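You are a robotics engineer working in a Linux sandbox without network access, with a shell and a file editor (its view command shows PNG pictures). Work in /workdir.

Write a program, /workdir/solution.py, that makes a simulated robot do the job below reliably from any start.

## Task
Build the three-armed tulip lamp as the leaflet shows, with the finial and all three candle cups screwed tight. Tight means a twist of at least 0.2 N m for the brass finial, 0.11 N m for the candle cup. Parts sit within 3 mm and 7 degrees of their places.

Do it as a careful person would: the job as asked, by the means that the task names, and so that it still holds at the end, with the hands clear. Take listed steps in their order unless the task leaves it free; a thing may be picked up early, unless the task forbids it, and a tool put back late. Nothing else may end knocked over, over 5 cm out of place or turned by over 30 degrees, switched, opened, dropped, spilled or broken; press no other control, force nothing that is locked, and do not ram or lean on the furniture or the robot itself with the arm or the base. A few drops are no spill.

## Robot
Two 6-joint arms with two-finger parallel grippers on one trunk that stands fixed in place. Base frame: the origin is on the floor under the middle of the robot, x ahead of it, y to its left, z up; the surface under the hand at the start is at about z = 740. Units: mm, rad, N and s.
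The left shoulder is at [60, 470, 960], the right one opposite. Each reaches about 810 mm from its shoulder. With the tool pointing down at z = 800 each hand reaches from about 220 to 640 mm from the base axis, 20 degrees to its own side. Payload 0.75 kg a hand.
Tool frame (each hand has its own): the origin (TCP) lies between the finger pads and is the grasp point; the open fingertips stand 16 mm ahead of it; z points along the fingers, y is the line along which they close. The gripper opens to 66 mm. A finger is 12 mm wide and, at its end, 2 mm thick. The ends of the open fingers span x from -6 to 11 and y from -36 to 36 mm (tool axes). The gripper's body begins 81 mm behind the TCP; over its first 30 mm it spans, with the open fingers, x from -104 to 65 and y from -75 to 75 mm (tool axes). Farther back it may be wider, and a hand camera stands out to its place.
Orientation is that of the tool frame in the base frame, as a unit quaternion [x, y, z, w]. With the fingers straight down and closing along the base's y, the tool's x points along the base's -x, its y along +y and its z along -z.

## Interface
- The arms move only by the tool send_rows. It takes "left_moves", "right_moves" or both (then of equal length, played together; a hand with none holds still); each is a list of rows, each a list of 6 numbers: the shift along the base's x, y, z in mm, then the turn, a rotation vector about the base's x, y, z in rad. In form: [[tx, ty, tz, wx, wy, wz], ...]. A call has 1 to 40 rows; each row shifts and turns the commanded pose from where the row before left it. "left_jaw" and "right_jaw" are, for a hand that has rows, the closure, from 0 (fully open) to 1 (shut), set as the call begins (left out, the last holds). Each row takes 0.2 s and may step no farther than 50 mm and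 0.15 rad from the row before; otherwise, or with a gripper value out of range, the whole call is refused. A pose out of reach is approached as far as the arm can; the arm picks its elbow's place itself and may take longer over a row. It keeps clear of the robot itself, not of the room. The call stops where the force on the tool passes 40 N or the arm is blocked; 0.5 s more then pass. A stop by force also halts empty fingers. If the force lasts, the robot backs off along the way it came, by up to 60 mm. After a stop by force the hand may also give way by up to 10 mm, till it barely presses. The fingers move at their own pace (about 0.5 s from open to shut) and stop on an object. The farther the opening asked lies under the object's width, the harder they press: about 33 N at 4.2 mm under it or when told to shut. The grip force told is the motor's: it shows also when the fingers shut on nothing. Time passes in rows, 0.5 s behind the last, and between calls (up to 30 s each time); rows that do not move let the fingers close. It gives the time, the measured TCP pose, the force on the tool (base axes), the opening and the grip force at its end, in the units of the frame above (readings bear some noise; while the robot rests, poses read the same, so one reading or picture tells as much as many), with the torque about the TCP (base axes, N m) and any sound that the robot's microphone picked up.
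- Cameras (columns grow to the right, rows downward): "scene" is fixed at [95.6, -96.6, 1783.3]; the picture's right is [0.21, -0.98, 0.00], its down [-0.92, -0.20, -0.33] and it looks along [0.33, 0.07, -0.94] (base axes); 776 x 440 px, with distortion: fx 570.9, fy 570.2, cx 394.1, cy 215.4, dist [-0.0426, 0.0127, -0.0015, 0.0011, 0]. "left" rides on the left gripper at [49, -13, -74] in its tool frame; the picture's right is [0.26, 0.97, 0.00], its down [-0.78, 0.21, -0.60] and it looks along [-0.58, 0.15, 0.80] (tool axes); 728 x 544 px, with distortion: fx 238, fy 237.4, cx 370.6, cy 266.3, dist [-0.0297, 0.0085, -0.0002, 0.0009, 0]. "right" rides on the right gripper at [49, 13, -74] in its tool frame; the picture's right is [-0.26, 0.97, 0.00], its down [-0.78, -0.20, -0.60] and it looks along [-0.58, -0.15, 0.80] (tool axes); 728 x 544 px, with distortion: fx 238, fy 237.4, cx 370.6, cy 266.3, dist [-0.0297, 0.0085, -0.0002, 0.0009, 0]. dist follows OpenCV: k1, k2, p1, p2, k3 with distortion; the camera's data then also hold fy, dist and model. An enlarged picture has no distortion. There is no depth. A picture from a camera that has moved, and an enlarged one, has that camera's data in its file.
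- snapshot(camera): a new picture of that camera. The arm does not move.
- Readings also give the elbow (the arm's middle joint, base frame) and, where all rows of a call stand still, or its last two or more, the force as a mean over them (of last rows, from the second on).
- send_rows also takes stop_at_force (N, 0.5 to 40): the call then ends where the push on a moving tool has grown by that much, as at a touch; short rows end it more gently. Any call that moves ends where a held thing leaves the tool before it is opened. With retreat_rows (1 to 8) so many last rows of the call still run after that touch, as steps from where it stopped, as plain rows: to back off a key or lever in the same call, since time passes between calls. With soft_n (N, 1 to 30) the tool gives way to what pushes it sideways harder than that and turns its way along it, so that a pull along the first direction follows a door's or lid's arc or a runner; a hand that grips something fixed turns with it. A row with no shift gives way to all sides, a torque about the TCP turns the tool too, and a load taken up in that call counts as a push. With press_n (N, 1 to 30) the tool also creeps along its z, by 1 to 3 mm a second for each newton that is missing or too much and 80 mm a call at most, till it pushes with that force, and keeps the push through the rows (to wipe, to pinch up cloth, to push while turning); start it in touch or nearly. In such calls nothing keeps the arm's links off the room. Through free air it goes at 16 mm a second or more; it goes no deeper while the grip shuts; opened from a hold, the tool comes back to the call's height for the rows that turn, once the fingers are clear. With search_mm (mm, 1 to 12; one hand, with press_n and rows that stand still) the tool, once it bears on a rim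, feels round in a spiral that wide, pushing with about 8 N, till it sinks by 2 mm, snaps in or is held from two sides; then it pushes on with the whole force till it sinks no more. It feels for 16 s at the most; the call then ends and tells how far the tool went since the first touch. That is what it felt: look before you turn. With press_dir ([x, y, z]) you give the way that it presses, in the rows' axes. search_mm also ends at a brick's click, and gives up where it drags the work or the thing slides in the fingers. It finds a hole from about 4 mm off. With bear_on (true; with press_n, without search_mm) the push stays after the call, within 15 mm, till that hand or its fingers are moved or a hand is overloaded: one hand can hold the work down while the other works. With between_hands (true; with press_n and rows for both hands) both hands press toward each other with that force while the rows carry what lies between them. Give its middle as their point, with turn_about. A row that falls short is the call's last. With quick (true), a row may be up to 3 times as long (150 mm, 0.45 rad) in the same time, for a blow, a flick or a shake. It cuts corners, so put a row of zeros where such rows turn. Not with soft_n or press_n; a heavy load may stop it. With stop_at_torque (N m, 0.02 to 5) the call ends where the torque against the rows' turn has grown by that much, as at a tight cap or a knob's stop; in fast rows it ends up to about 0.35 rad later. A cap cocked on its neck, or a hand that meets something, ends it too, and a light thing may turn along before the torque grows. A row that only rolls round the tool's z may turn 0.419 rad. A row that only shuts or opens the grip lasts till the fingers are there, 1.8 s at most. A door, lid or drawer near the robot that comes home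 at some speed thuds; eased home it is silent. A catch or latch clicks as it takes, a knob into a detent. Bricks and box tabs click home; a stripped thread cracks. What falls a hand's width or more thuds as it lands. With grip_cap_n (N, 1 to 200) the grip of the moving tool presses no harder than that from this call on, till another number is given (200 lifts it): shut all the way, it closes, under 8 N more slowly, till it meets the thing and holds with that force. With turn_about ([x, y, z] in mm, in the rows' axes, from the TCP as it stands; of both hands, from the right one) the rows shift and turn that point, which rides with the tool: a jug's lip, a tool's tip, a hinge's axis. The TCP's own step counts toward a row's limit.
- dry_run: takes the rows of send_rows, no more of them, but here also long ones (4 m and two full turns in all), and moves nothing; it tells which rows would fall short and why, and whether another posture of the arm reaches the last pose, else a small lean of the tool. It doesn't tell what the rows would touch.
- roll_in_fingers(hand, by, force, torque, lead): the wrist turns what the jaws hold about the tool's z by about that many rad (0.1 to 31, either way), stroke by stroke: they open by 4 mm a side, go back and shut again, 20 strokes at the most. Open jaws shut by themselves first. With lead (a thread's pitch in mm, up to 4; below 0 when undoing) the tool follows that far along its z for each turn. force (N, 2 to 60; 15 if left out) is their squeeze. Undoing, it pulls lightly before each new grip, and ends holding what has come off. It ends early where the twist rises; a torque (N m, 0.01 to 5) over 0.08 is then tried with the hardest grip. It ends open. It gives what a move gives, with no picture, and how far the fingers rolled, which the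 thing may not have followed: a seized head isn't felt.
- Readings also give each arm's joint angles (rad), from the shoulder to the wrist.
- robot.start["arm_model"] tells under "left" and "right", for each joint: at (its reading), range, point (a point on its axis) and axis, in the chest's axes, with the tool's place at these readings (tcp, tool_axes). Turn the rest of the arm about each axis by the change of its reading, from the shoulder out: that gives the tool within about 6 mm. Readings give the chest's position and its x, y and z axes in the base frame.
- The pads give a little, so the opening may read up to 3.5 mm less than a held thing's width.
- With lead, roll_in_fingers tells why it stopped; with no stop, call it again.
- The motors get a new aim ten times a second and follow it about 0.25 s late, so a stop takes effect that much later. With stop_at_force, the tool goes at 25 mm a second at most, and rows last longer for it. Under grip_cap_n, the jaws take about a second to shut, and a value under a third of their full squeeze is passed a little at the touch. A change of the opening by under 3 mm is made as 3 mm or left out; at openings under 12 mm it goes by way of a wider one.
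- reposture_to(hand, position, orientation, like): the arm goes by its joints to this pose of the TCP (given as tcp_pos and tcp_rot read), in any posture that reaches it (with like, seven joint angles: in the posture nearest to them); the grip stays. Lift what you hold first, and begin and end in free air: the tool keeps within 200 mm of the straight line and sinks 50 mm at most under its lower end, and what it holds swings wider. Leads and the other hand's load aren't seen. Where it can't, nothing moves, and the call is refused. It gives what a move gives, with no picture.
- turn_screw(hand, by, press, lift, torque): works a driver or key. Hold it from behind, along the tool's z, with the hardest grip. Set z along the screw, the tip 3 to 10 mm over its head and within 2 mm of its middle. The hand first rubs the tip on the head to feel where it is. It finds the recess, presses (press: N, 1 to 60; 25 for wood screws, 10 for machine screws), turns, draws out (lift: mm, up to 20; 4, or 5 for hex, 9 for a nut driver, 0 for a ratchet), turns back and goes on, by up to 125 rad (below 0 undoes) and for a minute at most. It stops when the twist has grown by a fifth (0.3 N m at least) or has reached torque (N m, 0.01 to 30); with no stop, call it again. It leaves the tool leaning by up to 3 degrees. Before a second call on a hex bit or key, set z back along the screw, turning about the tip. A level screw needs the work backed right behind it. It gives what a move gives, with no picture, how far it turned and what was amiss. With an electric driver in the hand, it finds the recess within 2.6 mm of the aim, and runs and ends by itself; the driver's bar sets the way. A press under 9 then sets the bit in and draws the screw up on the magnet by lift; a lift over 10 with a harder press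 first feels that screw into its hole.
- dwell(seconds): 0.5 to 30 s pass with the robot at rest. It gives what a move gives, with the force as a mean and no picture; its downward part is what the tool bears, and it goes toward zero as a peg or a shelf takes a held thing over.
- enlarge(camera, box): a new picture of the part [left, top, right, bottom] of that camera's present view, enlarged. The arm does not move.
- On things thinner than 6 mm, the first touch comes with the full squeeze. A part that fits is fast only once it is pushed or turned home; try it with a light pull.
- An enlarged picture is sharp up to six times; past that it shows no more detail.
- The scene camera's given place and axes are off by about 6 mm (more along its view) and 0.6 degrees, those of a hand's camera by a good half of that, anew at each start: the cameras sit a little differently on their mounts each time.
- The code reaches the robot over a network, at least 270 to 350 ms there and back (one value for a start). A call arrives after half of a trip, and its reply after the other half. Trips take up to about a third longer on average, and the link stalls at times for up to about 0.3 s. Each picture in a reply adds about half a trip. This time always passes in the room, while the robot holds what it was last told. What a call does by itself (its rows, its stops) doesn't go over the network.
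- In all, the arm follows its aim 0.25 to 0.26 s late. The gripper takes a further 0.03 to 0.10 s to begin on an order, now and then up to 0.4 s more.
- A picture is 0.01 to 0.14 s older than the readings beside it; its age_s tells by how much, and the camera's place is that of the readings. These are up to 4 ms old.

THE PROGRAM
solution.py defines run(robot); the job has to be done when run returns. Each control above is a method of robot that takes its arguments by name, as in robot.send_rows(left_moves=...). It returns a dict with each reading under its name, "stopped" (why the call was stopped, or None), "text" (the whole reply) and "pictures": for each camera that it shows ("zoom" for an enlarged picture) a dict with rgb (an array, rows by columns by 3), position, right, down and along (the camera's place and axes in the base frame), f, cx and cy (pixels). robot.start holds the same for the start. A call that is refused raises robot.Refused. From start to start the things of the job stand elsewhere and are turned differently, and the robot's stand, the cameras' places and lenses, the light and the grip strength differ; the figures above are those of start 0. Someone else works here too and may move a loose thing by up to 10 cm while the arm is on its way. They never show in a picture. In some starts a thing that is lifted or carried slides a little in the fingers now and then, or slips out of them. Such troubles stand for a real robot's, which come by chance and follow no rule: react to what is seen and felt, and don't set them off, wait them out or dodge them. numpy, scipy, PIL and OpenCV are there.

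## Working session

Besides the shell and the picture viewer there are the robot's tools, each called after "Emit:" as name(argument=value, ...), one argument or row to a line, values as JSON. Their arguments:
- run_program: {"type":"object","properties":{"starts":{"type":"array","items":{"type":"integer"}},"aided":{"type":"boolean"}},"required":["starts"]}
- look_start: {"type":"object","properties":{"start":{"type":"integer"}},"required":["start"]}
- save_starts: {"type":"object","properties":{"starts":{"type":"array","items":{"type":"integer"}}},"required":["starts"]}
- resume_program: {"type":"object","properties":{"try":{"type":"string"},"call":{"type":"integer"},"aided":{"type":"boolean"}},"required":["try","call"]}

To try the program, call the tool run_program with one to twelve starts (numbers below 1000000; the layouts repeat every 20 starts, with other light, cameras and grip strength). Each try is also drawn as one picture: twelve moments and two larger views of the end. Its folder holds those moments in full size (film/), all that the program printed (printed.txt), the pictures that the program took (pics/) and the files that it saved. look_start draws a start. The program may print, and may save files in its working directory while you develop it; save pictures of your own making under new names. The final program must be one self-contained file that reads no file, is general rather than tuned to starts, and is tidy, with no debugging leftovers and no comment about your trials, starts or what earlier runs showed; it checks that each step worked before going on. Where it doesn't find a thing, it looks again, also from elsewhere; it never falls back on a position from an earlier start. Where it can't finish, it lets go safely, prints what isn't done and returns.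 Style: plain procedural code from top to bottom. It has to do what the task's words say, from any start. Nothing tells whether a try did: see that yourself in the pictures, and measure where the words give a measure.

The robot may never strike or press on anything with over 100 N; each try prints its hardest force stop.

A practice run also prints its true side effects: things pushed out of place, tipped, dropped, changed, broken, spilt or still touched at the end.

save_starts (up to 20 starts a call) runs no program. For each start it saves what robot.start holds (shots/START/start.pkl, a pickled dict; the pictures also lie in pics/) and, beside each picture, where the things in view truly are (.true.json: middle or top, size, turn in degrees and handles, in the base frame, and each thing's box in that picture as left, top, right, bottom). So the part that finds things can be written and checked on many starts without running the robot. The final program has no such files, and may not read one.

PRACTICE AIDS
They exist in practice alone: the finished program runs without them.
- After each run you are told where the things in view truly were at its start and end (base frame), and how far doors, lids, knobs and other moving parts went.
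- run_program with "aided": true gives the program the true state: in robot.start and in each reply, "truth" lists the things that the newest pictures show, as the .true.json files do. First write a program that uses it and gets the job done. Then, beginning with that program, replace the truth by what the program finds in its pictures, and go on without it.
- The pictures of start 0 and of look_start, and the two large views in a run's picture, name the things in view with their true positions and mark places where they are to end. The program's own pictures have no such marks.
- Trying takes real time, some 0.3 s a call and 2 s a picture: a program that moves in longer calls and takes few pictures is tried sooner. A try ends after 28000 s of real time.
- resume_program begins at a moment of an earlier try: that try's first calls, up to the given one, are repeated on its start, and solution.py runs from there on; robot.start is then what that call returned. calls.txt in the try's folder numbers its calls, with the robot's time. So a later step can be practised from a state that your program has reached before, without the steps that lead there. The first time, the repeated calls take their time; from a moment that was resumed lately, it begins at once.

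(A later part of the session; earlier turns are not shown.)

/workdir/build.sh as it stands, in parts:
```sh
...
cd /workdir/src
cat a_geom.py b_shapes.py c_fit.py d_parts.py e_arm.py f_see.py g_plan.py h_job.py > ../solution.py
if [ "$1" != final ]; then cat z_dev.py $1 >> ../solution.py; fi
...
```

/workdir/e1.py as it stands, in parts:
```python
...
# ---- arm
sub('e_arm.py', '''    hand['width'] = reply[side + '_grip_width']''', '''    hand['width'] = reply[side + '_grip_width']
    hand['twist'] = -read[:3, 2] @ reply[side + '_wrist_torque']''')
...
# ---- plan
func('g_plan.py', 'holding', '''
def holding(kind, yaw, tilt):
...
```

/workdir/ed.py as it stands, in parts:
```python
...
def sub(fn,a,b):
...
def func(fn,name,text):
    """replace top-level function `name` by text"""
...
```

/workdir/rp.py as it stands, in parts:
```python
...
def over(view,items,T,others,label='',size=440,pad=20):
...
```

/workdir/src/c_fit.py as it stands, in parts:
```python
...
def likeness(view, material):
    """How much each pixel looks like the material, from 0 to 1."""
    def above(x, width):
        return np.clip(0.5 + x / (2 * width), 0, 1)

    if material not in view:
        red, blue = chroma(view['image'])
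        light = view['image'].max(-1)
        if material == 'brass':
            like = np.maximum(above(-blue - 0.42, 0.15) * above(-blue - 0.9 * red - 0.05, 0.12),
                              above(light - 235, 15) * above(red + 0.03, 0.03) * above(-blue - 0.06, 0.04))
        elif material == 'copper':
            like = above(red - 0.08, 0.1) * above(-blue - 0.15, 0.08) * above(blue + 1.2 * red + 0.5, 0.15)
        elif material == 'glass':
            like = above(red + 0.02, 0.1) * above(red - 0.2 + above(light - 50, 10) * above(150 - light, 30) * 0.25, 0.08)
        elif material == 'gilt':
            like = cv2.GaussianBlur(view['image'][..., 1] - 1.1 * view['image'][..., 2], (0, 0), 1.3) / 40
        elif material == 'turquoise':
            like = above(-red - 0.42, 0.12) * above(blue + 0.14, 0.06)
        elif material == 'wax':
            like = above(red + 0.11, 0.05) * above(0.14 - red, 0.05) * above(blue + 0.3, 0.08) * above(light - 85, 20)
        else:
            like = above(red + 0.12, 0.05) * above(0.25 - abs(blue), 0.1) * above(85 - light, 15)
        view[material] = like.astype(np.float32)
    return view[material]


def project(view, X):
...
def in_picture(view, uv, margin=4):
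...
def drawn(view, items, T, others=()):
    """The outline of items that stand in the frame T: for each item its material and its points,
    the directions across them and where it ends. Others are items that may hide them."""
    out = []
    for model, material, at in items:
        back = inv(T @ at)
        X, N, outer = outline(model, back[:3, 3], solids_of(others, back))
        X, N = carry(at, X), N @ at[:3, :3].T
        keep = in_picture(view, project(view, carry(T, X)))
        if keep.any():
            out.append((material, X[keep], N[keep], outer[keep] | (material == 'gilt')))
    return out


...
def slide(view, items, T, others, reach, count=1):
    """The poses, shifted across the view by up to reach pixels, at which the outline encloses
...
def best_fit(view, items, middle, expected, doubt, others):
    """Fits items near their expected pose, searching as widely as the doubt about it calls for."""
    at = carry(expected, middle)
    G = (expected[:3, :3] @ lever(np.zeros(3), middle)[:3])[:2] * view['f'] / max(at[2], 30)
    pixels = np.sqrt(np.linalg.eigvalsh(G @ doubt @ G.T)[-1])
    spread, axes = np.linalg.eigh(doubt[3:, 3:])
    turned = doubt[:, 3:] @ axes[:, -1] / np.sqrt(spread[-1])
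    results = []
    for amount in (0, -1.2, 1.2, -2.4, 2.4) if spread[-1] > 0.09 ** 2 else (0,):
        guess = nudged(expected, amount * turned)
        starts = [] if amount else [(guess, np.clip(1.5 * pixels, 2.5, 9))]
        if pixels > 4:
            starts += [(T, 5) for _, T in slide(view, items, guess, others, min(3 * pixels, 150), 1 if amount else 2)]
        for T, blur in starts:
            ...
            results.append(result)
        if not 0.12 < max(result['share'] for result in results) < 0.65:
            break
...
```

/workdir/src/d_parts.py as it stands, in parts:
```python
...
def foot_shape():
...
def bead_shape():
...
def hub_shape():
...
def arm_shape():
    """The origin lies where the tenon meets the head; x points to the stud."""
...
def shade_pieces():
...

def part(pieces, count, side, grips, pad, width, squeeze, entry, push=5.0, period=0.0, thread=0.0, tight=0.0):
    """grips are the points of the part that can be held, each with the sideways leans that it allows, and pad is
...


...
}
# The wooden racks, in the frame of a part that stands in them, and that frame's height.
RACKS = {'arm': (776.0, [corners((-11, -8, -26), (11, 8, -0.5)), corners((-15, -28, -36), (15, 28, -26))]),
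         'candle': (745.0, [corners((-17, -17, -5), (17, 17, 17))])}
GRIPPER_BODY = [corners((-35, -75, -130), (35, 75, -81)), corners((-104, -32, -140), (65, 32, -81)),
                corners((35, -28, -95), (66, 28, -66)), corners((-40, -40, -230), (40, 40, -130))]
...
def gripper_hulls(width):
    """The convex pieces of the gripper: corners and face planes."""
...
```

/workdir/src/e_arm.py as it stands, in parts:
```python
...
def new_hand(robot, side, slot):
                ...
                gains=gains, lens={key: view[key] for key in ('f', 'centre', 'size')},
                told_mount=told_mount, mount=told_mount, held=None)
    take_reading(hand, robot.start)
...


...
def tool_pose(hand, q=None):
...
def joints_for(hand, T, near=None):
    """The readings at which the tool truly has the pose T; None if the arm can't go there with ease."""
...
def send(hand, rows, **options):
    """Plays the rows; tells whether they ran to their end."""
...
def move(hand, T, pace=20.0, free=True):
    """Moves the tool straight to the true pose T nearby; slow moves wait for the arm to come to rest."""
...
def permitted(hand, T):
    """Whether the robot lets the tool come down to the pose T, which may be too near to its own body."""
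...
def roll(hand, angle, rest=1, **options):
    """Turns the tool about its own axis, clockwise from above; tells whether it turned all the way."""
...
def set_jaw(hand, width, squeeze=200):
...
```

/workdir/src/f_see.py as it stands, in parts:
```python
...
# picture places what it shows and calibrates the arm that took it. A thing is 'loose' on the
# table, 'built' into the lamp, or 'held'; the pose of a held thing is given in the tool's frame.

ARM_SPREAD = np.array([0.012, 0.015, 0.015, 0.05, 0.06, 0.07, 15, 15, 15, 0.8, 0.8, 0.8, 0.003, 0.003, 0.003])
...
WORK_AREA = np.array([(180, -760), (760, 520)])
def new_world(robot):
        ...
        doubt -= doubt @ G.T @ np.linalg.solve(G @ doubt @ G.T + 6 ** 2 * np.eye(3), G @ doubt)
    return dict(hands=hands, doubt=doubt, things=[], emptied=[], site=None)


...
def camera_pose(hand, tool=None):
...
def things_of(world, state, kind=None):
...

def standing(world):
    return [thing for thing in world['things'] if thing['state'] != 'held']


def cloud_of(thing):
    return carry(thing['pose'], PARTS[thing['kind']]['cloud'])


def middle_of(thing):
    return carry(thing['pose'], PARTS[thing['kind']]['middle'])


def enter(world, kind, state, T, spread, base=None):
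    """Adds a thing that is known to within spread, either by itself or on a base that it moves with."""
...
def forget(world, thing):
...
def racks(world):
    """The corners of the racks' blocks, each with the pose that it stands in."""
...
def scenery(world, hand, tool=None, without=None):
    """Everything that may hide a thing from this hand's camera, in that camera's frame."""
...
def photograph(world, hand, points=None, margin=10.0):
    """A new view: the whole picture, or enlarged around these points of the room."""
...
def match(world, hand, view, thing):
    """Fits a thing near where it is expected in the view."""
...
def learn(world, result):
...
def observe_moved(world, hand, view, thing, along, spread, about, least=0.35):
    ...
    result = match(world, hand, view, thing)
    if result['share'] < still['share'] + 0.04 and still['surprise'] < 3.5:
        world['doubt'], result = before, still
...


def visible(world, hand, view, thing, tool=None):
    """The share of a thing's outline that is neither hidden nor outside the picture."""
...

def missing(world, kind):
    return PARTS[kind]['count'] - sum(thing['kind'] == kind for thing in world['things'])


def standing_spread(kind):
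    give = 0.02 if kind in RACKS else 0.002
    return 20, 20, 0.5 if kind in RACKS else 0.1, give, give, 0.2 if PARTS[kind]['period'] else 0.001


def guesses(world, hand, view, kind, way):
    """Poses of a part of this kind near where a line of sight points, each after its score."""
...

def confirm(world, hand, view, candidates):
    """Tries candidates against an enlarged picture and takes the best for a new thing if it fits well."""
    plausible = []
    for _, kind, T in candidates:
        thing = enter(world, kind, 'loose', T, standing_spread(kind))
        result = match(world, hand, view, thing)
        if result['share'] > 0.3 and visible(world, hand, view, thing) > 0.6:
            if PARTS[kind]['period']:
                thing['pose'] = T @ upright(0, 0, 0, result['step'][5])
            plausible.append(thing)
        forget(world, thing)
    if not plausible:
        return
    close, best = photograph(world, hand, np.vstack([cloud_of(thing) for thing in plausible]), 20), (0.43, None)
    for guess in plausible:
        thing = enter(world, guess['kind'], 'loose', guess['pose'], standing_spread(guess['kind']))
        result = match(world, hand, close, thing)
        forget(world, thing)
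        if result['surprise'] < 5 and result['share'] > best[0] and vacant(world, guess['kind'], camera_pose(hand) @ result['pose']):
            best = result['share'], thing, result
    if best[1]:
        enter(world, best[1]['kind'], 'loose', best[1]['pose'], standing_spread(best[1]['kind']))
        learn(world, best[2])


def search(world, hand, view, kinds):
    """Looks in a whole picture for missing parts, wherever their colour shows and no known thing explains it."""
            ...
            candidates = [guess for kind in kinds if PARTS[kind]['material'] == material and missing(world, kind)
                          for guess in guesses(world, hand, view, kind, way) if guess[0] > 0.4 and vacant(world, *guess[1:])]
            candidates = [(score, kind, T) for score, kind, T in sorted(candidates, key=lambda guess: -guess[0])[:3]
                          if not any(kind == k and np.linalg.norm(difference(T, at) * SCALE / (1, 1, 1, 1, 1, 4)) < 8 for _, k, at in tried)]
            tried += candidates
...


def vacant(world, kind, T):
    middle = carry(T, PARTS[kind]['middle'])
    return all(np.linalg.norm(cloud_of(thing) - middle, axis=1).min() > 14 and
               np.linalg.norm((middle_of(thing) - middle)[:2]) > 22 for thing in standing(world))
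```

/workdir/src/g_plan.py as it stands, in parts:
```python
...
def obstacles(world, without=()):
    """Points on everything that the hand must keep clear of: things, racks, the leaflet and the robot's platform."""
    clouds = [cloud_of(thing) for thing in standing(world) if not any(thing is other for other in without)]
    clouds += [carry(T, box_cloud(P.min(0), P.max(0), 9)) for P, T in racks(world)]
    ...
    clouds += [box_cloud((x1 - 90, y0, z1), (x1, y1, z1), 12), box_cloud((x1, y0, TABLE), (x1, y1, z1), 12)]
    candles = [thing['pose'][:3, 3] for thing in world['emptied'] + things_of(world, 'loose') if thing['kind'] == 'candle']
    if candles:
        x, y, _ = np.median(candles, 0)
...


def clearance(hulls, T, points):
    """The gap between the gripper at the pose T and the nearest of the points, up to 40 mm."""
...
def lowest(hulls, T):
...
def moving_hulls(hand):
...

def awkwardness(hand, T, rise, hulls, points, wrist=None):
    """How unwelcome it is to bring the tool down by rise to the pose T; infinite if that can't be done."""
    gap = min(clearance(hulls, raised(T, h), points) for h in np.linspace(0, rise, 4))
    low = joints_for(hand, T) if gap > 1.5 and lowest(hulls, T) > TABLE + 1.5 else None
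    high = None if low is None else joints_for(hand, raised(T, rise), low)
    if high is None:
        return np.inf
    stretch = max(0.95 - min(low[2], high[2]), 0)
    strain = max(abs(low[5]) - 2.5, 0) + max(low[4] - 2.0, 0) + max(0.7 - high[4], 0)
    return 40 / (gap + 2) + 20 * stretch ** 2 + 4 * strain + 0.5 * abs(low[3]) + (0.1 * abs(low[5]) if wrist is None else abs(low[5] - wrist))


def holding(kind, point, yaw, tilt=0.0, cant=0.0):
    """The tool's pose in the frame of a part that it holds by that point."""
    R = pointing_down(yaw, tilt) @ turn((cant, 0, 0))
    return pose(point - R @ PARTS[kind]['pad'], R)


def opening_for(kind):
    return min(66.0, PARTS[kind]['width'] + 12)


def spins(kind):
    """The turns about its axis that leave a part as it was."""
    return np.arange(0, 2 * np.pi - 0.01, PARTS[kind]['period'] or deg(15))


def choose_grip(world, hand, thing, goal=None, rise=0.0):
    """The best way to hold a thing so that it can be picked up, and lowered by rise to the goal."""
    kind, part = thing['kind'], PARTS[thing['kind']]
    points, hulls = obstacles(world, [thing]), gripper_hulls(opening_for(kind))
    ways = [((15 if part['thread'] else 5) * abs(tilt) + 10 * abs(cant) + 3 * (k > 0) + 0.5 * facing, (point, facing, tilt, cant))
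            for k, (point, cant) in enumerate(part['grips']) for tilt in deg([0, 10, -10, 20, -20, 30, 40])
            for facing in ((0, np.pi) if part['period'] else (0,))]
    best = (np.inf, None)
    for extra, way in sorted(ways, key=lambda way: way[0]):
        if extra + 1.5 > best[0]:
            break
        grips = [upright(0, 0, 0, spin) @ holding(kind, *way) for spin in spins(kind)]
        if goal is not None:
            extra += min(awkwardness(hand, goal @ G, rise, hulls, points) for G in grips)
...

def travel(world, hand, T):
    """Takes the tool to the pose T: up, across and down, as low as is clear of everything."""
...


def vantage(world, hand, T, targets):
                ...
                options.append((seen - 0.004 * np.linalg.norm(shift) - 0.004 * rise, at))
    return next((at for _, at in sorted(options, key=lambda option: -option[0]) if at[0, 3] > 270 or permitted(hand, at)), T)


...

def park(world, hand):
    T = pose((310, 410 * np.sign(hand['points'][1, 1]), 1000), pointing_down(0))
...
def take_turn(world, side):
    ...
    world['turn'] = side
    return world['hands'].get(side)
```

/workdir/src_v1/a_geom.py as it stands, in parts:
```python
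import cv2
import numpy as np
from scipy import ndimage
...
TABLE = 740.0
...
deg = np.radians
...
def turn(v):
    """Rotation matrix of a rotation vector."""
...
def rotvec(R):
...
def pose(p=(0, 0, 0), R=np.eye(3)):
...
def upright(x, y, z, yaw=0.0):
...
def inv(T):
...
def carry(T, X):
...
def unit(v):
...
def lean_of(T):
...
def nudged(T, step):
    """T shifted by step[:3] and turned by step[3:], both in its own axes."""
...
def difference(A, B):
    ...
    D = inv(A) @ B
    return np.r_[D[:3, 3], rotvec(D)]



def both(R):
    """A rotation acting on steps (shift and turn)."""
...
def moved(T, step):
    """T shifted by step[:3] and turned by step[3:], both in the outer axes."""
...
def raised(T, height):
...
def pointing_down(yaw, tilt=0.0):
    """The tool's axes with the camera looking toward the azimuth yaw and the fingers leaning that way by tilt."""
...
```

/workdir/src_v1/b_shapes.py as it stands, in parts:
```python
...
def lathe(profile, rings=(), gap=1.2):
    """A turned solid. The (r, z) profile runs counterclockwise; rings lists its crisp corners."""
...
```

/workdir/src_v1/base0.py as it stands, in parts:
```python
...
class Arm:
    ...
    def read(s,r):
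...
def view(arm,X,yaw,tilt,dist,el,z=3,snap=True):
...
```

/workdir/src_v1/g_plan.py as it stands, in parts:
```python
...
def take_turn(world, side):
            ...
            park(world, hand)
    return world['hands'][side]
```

```bash
cd /workdir && rm -rf src_v2 && cp -r src src_v2 && cat ed.py && python3 - <<'E'
from ed import *
sub('a_geom.py','import cv2\n','from itertools import product\n\nimport cv2\n')
sub('a_geom.py','''    return np.r_[D[:3, 3], rotvec(D)]



''','''    return np.r_[D[:3, 3], rotvec(D)]


''')
s=open('src/d_parts.py').read()
a=s.index('def part(');b=s.index('# The wooden racks')
new='''def grips(point, pad, width, cost=0.0, per_tilt=5.0, facings=(0,), tilts=(0, 10, -10, 20, -20, 30, 40), cants=(0,)):
    """Ways to hold a part by a point, where it is that wide, with the point pad of the tool.
    Each gives the tool's pose in the part's frame and how unwelcome it is."""
    ways = []
    for facing, tilt, cant in product(deg(facings), deg(tilts), deg(cants)):
        R = pointing_down(facing, tilt) @ turn((cant, 0, 0))
        ways.append(dict(pose=pose(point - R @ pad, R), pad=np.array(pad, float), width=width,
                         cost=cost + per_tilt * abs(tilt) + 10 * abs(cant) + 0.5 * abs(facing)))
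    return ways


def slanted(point, pad, width, facings=(0,)):
    """Grips from the side, for a part that has fallen over."""
    tilts = np.array([35, 40, 45, 50, 55, 60, 65, 75, 90, 105, 120, 125, 130, 135, 140, 145])
    return grips(point, pad, width, 25, 0, facings, np.r_[tilts, -tilts])


def part(pieces, count, side, ways, squeeze, entry, falls=(), push=5.0, period=0.0, thread=0.0, tight=0.0):
    """entry is the height over its seat at which a part first meets the lamp, and thread that at which its thread
    catches. falls are the turns in degrees by which it may fall over, push is how far the soft arm may be led past it
    to press it in, period the angle after which it looks the same (0 if it is round), and tight the twist it needs."""
    cloud = np.vstack([np.vstack([s['pairs'][:, :3], s['edges'][:, :3]]) for s, _ in pieces])
    cloud = cloud[np.isfinite(cloud).all(1)]
    cloud = cloud[np.unique(np.rint(cloud / 4), axis=0, return_index=True)[1]]
    middle = (cloud.min(0) + cloud.max(0)) / 2 * ((1, 0, 1) if period > np.pi else (0, 0, 1))
    return dict(items=[(s, material, pose()) for s, material in pieces], material=pieces[0][1], cloud=cloud, middle=middle,
                radius=np.linalg.norm((cloud - middle)[:, :2], axis=1).max(), count=count, side=side,
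                grips=sorted(ways, key=lambda way: way['cost']), squeeze=squeeze, entry=entry,
                falls=[turn(deg(fall)) for fall in falls], push=push, period=period, thread=thread, tight=tight)


def leans(*angles):
    return [(0, -angle, 0) for angle in angles]


FINIAL = dict(lathe([(0, 0), (9, 0), (9, 13), (6, 17), (11.9, 22.3), (11.9, 33.5), (2.05, 48), (0, 48)], rings=(1, 2, 6)), rough=0.4)
PAN = lathe([(3.4, 0), (16, 0), (27, 4), (27, 12), (24, 12), (24, 5.6), (13, 3), (3.4, 3), (3.4, 0)], rings=(1, 2, 3, 4, 5, 7))
CUP = lathe([(0, 0), (11, 0), (8.5, 9), (19, 13), (19, 16), (14, 16), (14, 36), (13, 38), (11.9, 38), (10.7, 37), (10.7, 16), (0, 16)],
            rings=(1, 3, 4, 5, 7, 8))
CANDLE = lathe([(0, 0), (8.5, 0), (10, 2), (10, 67.8), (8, 70), (0, 70)], rings=(3, 4))
GRIPS = {
    'foot': grips((0, 0, 74), (3, 0, 8), 8),
    'bead': grips((0, 0, 14), (3, 0, 8), 38) + slanted((0, 0, 14), (3.5, 0, 10), 38),
    'hub': grips((26, 0, 12), (3.5, 0, 7), 13.5, facings=(0, 180)) + slanted((27, 0, 12), (3.5, 0, 9), 13.5, (0, 180)),
    'finial': grips((0, 0, 28), (0, 0, 7), 24, per_tilt=15) + slanted((0, 0, 28), (3.5, 0, 10), 24),
    'arm': grips((3, 0, 7), (3.5, 0, 11.5), 10.5, facings=(0, 180), cants=(0, 8, -8))
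    + grips((8, 0, 21), (3.5, 0, 11), 9.4, 14, facings=(0, 180), cants=(0, 10, -10, 20, -20))
    + slanted((31.5, 0, 4), (3.5, 0, 12.5), 9.4, (90, -90)),
    'pan': grips((0, 0, 8.5), (3.5, 0, 11), 54) + slanted((0, 0, 6), (3.5, 0, 13), 54),
    'cup': grips((0, 0, 30), (0, 0, 7), 28, per_tilt=15) + slanted((0, 0, 30), (3.5, 0, 10), 28),
    'candle': grips((0, 0, 50), (3, 0, 5), 20) + slanted((0, 0, 42), (3.5, 0, 11), 20),
    'shade': grips((0, 0, 99), (3, 0, 0), 57) + slanted((0, 0, 47), (3, 0, 6), 55),
}
PARTS = {
    'foot': part([(foot_shape(), 'brass')], 1, 'right', GRIPS['foot'], 200, 0),
    'bead': part([(bead_shape(), 'turquoise')], 1, 'right', GRIPS['bead'], 25, 72, leans(90)),
    'hub': part([(hub_shape(), 'brass')], 1, 'right', GRIPS['hub'], 200, 44, leans(90, 135, 180), push=10, period=deg(120)),
    'finial': part([(FINIAL, 'brass')], 1, 'right', GRIPS['finial'], 25, 12, leans(86), thread=7, tight=0.2),
    'arm': part([(arm_shape(), 'brass')], 3, 'left', GRIPS['arm'], 200, 19, [(83, 0, 0), (-83, 0, 0)], push=18, period=deg(360)),
    'pan': part([(PAN, 'copper')], 3, 'left', GRIPS['pan'], 20, 12, leans(80, 180)),
    'cup': part([(CUP, 'brass')], 3, 'right', GRIPS['cup'], 25, 9, leans(58, 104, 180), thread=3, tight=0.11),
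    'candle': part([(CANDLE, 'wax')], 3, 'left', GRIPS['candle'], 15, 22, leans(90), push=8),
    'shade': part(shade_pieces(), 3, 'right', GRIPS['shade'], 15, 77, leans(89, 180)),
}
'''
open('src/d_parts.py','w').write(s[:a]+new+s[b:])

# fitting
sub('c_fit.py','''            like = above(red + 0.11, 0.05) * above(0.14 - red, 0.05) * above(blue + 0.3, 0.08) * above(light - 85, 20)
''','''            like = above(red + 0.11, 0.05) * above(0.14 - red, 0.05) * above(blue + 0.3, 0.08) * above(light - 85, 20)
            like = np.maximum(like, 0.35 * above(red + 0.2, 0.04) * above(0.1 - red, 0.05) * above(95 - light, 15))
''')
sub('c_fit.py','''        keep = in_picture(view, project(view, carry(T, X)))
        if keep.any():
            out''','''        C = carry(T, X)
        keep = np.unique(np.rint(C[:, :2] / C[:, 2:] * (T @ at)[2, 3] / 0.6), axis=0, return_index=True)[1]
        keep = keep[in_picture(view, project(view, C[keep]))]
        if len(keep):
            out''')
sub('c_fit.py','''    turned = doubt[:, 3:] @ axes[:, -1] / np.sqrt(spread[-1])
    results = []
    for amount in (0, -1.2, 1.2, -2.4, 2.4) if spread[-1] > 0.09 ** 2 else (0,):
        guess = nudged(expected, amount * turned)
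''','''    turned, spread = doubt[:, 3:] @ axes[:, -1] / spread[-1], np.sqrt(spread[-1])
    amounts = np.linspace(-2.4, 2.4, 2 * max(2, round(10 * spread)) + 1) * spread if spread > 0.09 else [0.0]
    results = []
    for amount in sorted(np.round(amounts, 4), key=abs):
        guess = nudged(expected, amount * turned)
''')
sub('c_fit.py','''        if not 0.12 < max(result['share'] for result in results) < 0.65:''','''        if not 0.12 * (spread < 0.35) <= max(result['share'] for result in results) < 0.65:''')

# arm
sub('e_arm.py','told_mount=told_mount, mount=told_mount, held=None)','told_mount=told_mount, mount=told_mount, held=None, grip=None)')
func('e_arm.py','roll','''def roll(hand, angle, rest=1, pace=0.4, **options):
    """Turns the tool about its own axis, clockwise from above; tells whether it turned all the way."""
    count = int(abs(angle) / pace) + 1
    row = np.r_[0, 0, 0, (hand['command'][:3, 2] * angle / count).round(4)]
    for _ in range(count):
        hand['command'] = moved(hand['command'], row)
    return send(hand, [row.tolist()] * count + [[0.0] * 6] * rest, **options)
''')

# seeing
sub('f_see.py',"""# table, 'built' into the lamp, or 'held'; the pose of a held thing is given in the tool's frame.""",
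"""# table, 'built' into the lamp, or 'held'; the pose of a held thing is given in the tool's frame.
# A part that is taken out of its rack leaves a thing in the state 'rack' behind.""")
sub('f_see.py',"things=[], emptied=[], site=None)","things=[], site=None, turn='right', shifts=0)")
func('f_see.py','standing','''def standing(world):
    return things_of(world, 'loose') + things_of(world, 'built')


def fallen(T):
    return lean_of(T) > 0.4


def in_rack(thing):
    return thing['kind'] in RACKS and not fallen(thing['pose']) and abs(thing['pose'][2, 3] - RACKS[thing['kind']][0]) < 3.5
''')
func('f_see.py','racks','''def racks(world, kind=None):
    """The corners of the racks' blocks, each with the pose that it stands in."""
    stands = things_of(world, 'rack', kind) + [thing for thing in things_of(world, 'loose', kind) if in_rack(thing)]
    return [(P, thing['pose']) for thing in stands for P in RACKS[thing['kind']][1]]
''')
sub('f_see.py',"if result['share'] < still['share'] + 0.04 and still['surprise'] < 3.5:","if result['share'] < still['share'] + 0.03 + 0.03 * result['surprise'] and still['surprise'] < 3.5:")
func('f_see.py','missing','''def missing(world, kind):
    return PARTS[kind]['count'] - sum(thing['kind'] == kind and thing['state'] != 'rack' for thing in world['things'])


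def resting(kind, R=np.eye(3)):
    """The pose of a part that rests on the table, turned by R, with its middle over the origin."""
    part = PARTS[kind]
    return pose(np.r_[-(R @ part['middle'])[:2], TABLE - (part['cloud'] @ R[2]).min()], R)
''')
func('f_see.py','standing_spread','''def loose_spread(kind, T):
    """How well the pose T of a loose part is known from a rough guess."""
    if fallen(T):
        return 20, 20, 1.5, 0.05, 0.05, 0.2
    give = 0.02 if kind in RACKS else 0.002
    return 20, 20, 0.5 if kind in RACKS else 0.1, give, give, 0.2 if PARTS[kind]['period'] else 0.001
''')
func('f_see.py','guesses','''def guesses(world, hand, view, kind, stance, way):
    """Poses of a part that rests in this stance near where a line of sight points, each after its score."""
    part, camera, others = PARTS[kind], camera_pose(hand), scenery(world, hand)
    way, centre = camera[:3, :3] @ way, carry(stance, part['middle'])
    distance = (centre[2] - camera[2, 3]) / min(way[2], -0.01)
    at = camera[:3, 3] + distance * way
    if way[2] > -0.55 or distance > 420 or (at[:2] < WORK_AREA[0]).any() or (at[:2] > WORK_AREA[1]).any():
        return []
    radius = np.linalg.norm((carry(stance, part['cloud']) - centre)[:, :2], axis=1).max()
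    out = []
    for yaw in np.arange(0, (part['period'] or 0.1) if abs(stance[2, 2]) > 0.99 else 2 * np.pi, deg(15)):
        T = inv(camera) @ upright(*at, yaw) @ pose(-centre) @ stance
        for score, T in slide(view, part['items'], T, others, (12 + radius) * view['f'] / distance):
            middle = carry(camera @ T, part['middle']) - camera[:3, 3]
            middle = camera[:3, 3] + middle * (at[2] - camera[2, 3]) / middle[2]
            out.append((score, kind, upright(*middle, yaw) @ pose(-centre) @ stance))
    return [guess for guess in sorted(out, key=lambda guess: -guess[0])[:2] if guess[0] > 0.4 and vacant(world, *guess[1:])]


def stances(world, kind):
    """The ways in which a loose part may rest; once the work has begun, it may also have fallen over."""
    usual = pose((0, 0, RACKS[kind][0])) if kind in RACKS else resting(kind)
    return [usual] + [resting(kind, R) for R in PARTS[kind]['falls'] if world['site']]
''')
func('f_see.py','confirm','''def confirm(world, hand, view, candidates):
    """Tries candidates against an enlarged picture and takes the best for a new thing if it fits well."""
    plausible = []
    for _, kind, T in candidates:
        thing = enter(world, kind, 'loose', T, loose_spread(kind, T))
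        result = match(world, hand, view, thing)
        if result['share'] > 0.3 and visible(world, hand, view, thing) > 0.6:
            middle = middle_of(thing)
            thing['pose'] = upright(*middle, T[2, :3] @ result['step'][3:]) @ pose(-middle) @ T
            plausible.append(thing)
        forget(world, thing)
    if not plausible:
        return
    close, best = photograph(world, hand, np.vstack([cloud_of(thing) for thing in plausible]), 20), (0.43, None)
    for guess in plausible:
        kind, T = guess['kind'], guess['pose']
        thing = enter(world, kind, 'loose', T, loose_spread(kind, T))
        result = match(world, hand, close, thing)
        forget(world, thing)
        score = result['share'] - 0.04 * fallen(T)
        if result['surprise'] < 5 and score > best[0] and vacant(world, kind, camera_pose(hand) @ result['pose']):
            best = score, kind, T, result
    if best[1]:
        enter(world, best[1], 'loose', best[2], loose_spread(*best[1:3]))
        learn(world, best[3])
''')
sub('f_see.py','''                          for guess in guesses(world, hand, view, kind, way) if guess[0] > 0.4 and vacant(world, *guess[1:])]
            candidates = [(score, kind, T) for score, kind, T in sorted(candidates, key=lambda guess: -guess[0])[:3]
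''','''                          for stance in stances(world, kind) for guess in guesses(world, hand, view, kind, stance, way)]
            candidates = [(score, kind, T) for score, kind, T in sorted(candidates, key=lambda guess: -guess[0])[:6 if world['site'] else 3]
''')
func('f_see.py','vacant','''def vacant(world, kind, T):
    """Whether there is room for a part at the pose T among the known things."""
    middle = carry(T, PARTS[kind]['middle'])
    return all(np.linalg.norm(cloud_of(thing) - middle, axis=1).min() > 14 and np.linalg.norm((middle_of(thing) - middle)[:2]) > 22
               for thing in standing(world) if thing['pose'][2, 3] < TABLE + 60)
''')

# planning
sub('g_plan.py','''    candles = [thing['pose'][:3, 3] for thing in world['emptied'] + things_of(world, 'loose') if thing['kind'] == 'candle']
''','''    candles = [T[:3, 3] for _, T in racks(world, 'candle')]
''')
s=open('src/g_plan.py').read()
a=s.index('def awkwardness(');b=s.index('def travel(')
new='''def awkwardness(hand, T, rise, hulls, points, wrist=None):
    """How unwelcome it is to bring the tool down by rise to the pose T; infinite if that can't be done."""
    if T[2, 2] > -0.4 or abs(T[2, 1]) > 0.4:
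        return np.inf
    tips, body = lowest(hulls, T) - TABLE, lowest(hulls[:len(GRIPPER_BODY)], T) - TABLE
    if tips < -1.5 or body < 4:
        return np.inf
    gap = min(body, *(clearance(hulls, raised(T, h), points) for h in np.linspace(0, rise, 4)))
    low = joints_for(hand, T) if gap > 1.5 else None
    high = None if low is None else joints_for(hand, raised(T, rise), low)
    if high is None:
        return np.inf
    stretch = max(0.95 - min(low[2], high[2]), 0)
    strain = max(abs(low[5]) - 2.5, 0) + max(low[4] - 2.0, 0) + max(0.7 - high[4], 0) + max(1.2 - tips, 0)
    return 40 / (gap + 2) + 20 * stretch ** 2 + 4 * strain + 0.5 * abs(low[3]) + (0.1 * abs(low[5]) if wrist is None else abs(low[5] - wrist))


def opening(grip):
    return min(66.0, grip['width'] + 12)


def spins(kind):
    """The turns about its axis that leave a part as it was."""
    return [upright(0, 0, 0, spin) for spin in np.arange(0, 2 * np.pi - 0.01, PARTS[kind]['period'] or deg(15))]


def choose_grip(world, hand, thing, goal=None, rise=0.0):
    """The best way to hold a thing so that it can be picked up, and lowered by rise to the goal; None if there is none."""
    kind, points, best = thing['kind'], obstacles(world, [thing]), (np.inf, None)
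    set_jaw(hand, opening(PARTS[kind]['grips'][0]))
    for way in PARTS[kind]['grips']:
        if way['cost'] + 1.5 > best[0]:
            break
        hulls, poses = gripper_hulls(opening(way)), [spin @ way['pose'] for spin in spins(kind)]
        costs = np.array([way['cost'] + awkwardness(hand, thing['pose'] @ G, 60, hulls, points) for G in poses])
        if goal is not None and costs.min() < best[0]:
            costs += min(awkwardness(hand, goal @ G, rise, hulls, points) for G in poses)
        for k in np.argsort(costs)[:6]:
            if costs[k] < best[0] and permitted(hand, pose((-3, 0, 0)) @ thing['pose'] @ poses[k]):
                best = costs[k], dict(way, pose=poses[k])
    return best[1]


def best_spin(world, hand, goal, rise, wrist=None):
    """The turn about its axis in which the held part is best lowered to the goal; None if it can't be."""
    points, hulls = obstacles(world), gripper_hulls(opening(hand['grip']))
    options = [(awkwardness(hand, goal @ spin @ inv(hand['held']['pose']), rise, hulls, points, wrist), spin)
               for spin in spins(hand['held']['kind'])]
    cost, spin = min(options, key=lambda option: option[0])
    return spin if np.isfinite(cost) else None


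def within_reach(hand, T, near):
    """The pose T and its joints, drawn toward the shoulder as far as needed to reach it; T and None if that fails."""
    outward = unit((T[:3, 3] - hand['points'][1]) * (1, 1, 0))
    for shift, spin in product((0, -6, -15, 15, -30, 30, -50, 50, -80, -120), (0, 0.25, -0.25)):
        at = pose(shift * outward) @ T @ upright(0, 0, 0, spin)
        q = joints_for(hand, at, near)
        if q is not None:
            return at, q
    return T, None


'''
open('src/g_plan.py','w').write(s[:a]+new+s[b:])
sub('g_plan.py','''    return next((at for _, at in sorted(options, key=lambda option: -option[0]) if at[0, 3] > 270 or permitted(hand, at)), T)
''','''    best = (at for _, at in sorted(options, key=lambda option: -option[0]) if at[0, 3] > 270 or permitted(hand, at))
    return next(best, within_reach(hand, T, None)[0])
''')
sub('g_plan.py','''def park(world, hand):''','''def back_off(world, hand):
    """Draws the hand straight up till it is clear of everything."""
    T, hulls, points = tool_pose(hand), moving_hulls(hand), obstacles(world)
    clear = (rise for rise in range(0, 130, 15) if clearance(hulls, raised(T, rise), points) > 12 and lowest(hulls, T) + rise > TABLE + 60)
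    rise = next(clear, 130)
    if rise:
        move(hand, within_reach(hand, raised(T, rise), hand['q'])[0], 8, free=False)


def park(world, hand):''')
sub('g_plan.py','''    return world['hands'].get(side)''','''    return world['hands'][side]


def sides_for(kind):
    """Both hands, first that on whose side the part belongs."""
    return ('left', 'right') if PARTS[kind]['side'] == 'left' else ('right', 'left')''')
E
```

```text
import re
def sub(fn,a,b):
    s=open('/workdir/src/'+fn).read(); assert s.count(a)==1,(fn,a,s.count(a)); open('/workdir/src/'+fn,'w').write(s.replace(a,b))
def func(fn,name,text):
    """replace top-level function `name` by text"""
    s=open('/workdir/src/'+fn).read()
    m=re.search(r'^def '+name+r'\(.*?(?=\n\n\n|\n*\Z)',s,re.S|re.M); assert m,(fn,name)
    new=s[:m.start()]+text.strip('\n')+s[m.end():]
    open('/workdir/src/'+fn,'w').write(new.replace('\n\n\n\n\n\n','\n\n\n'))
```

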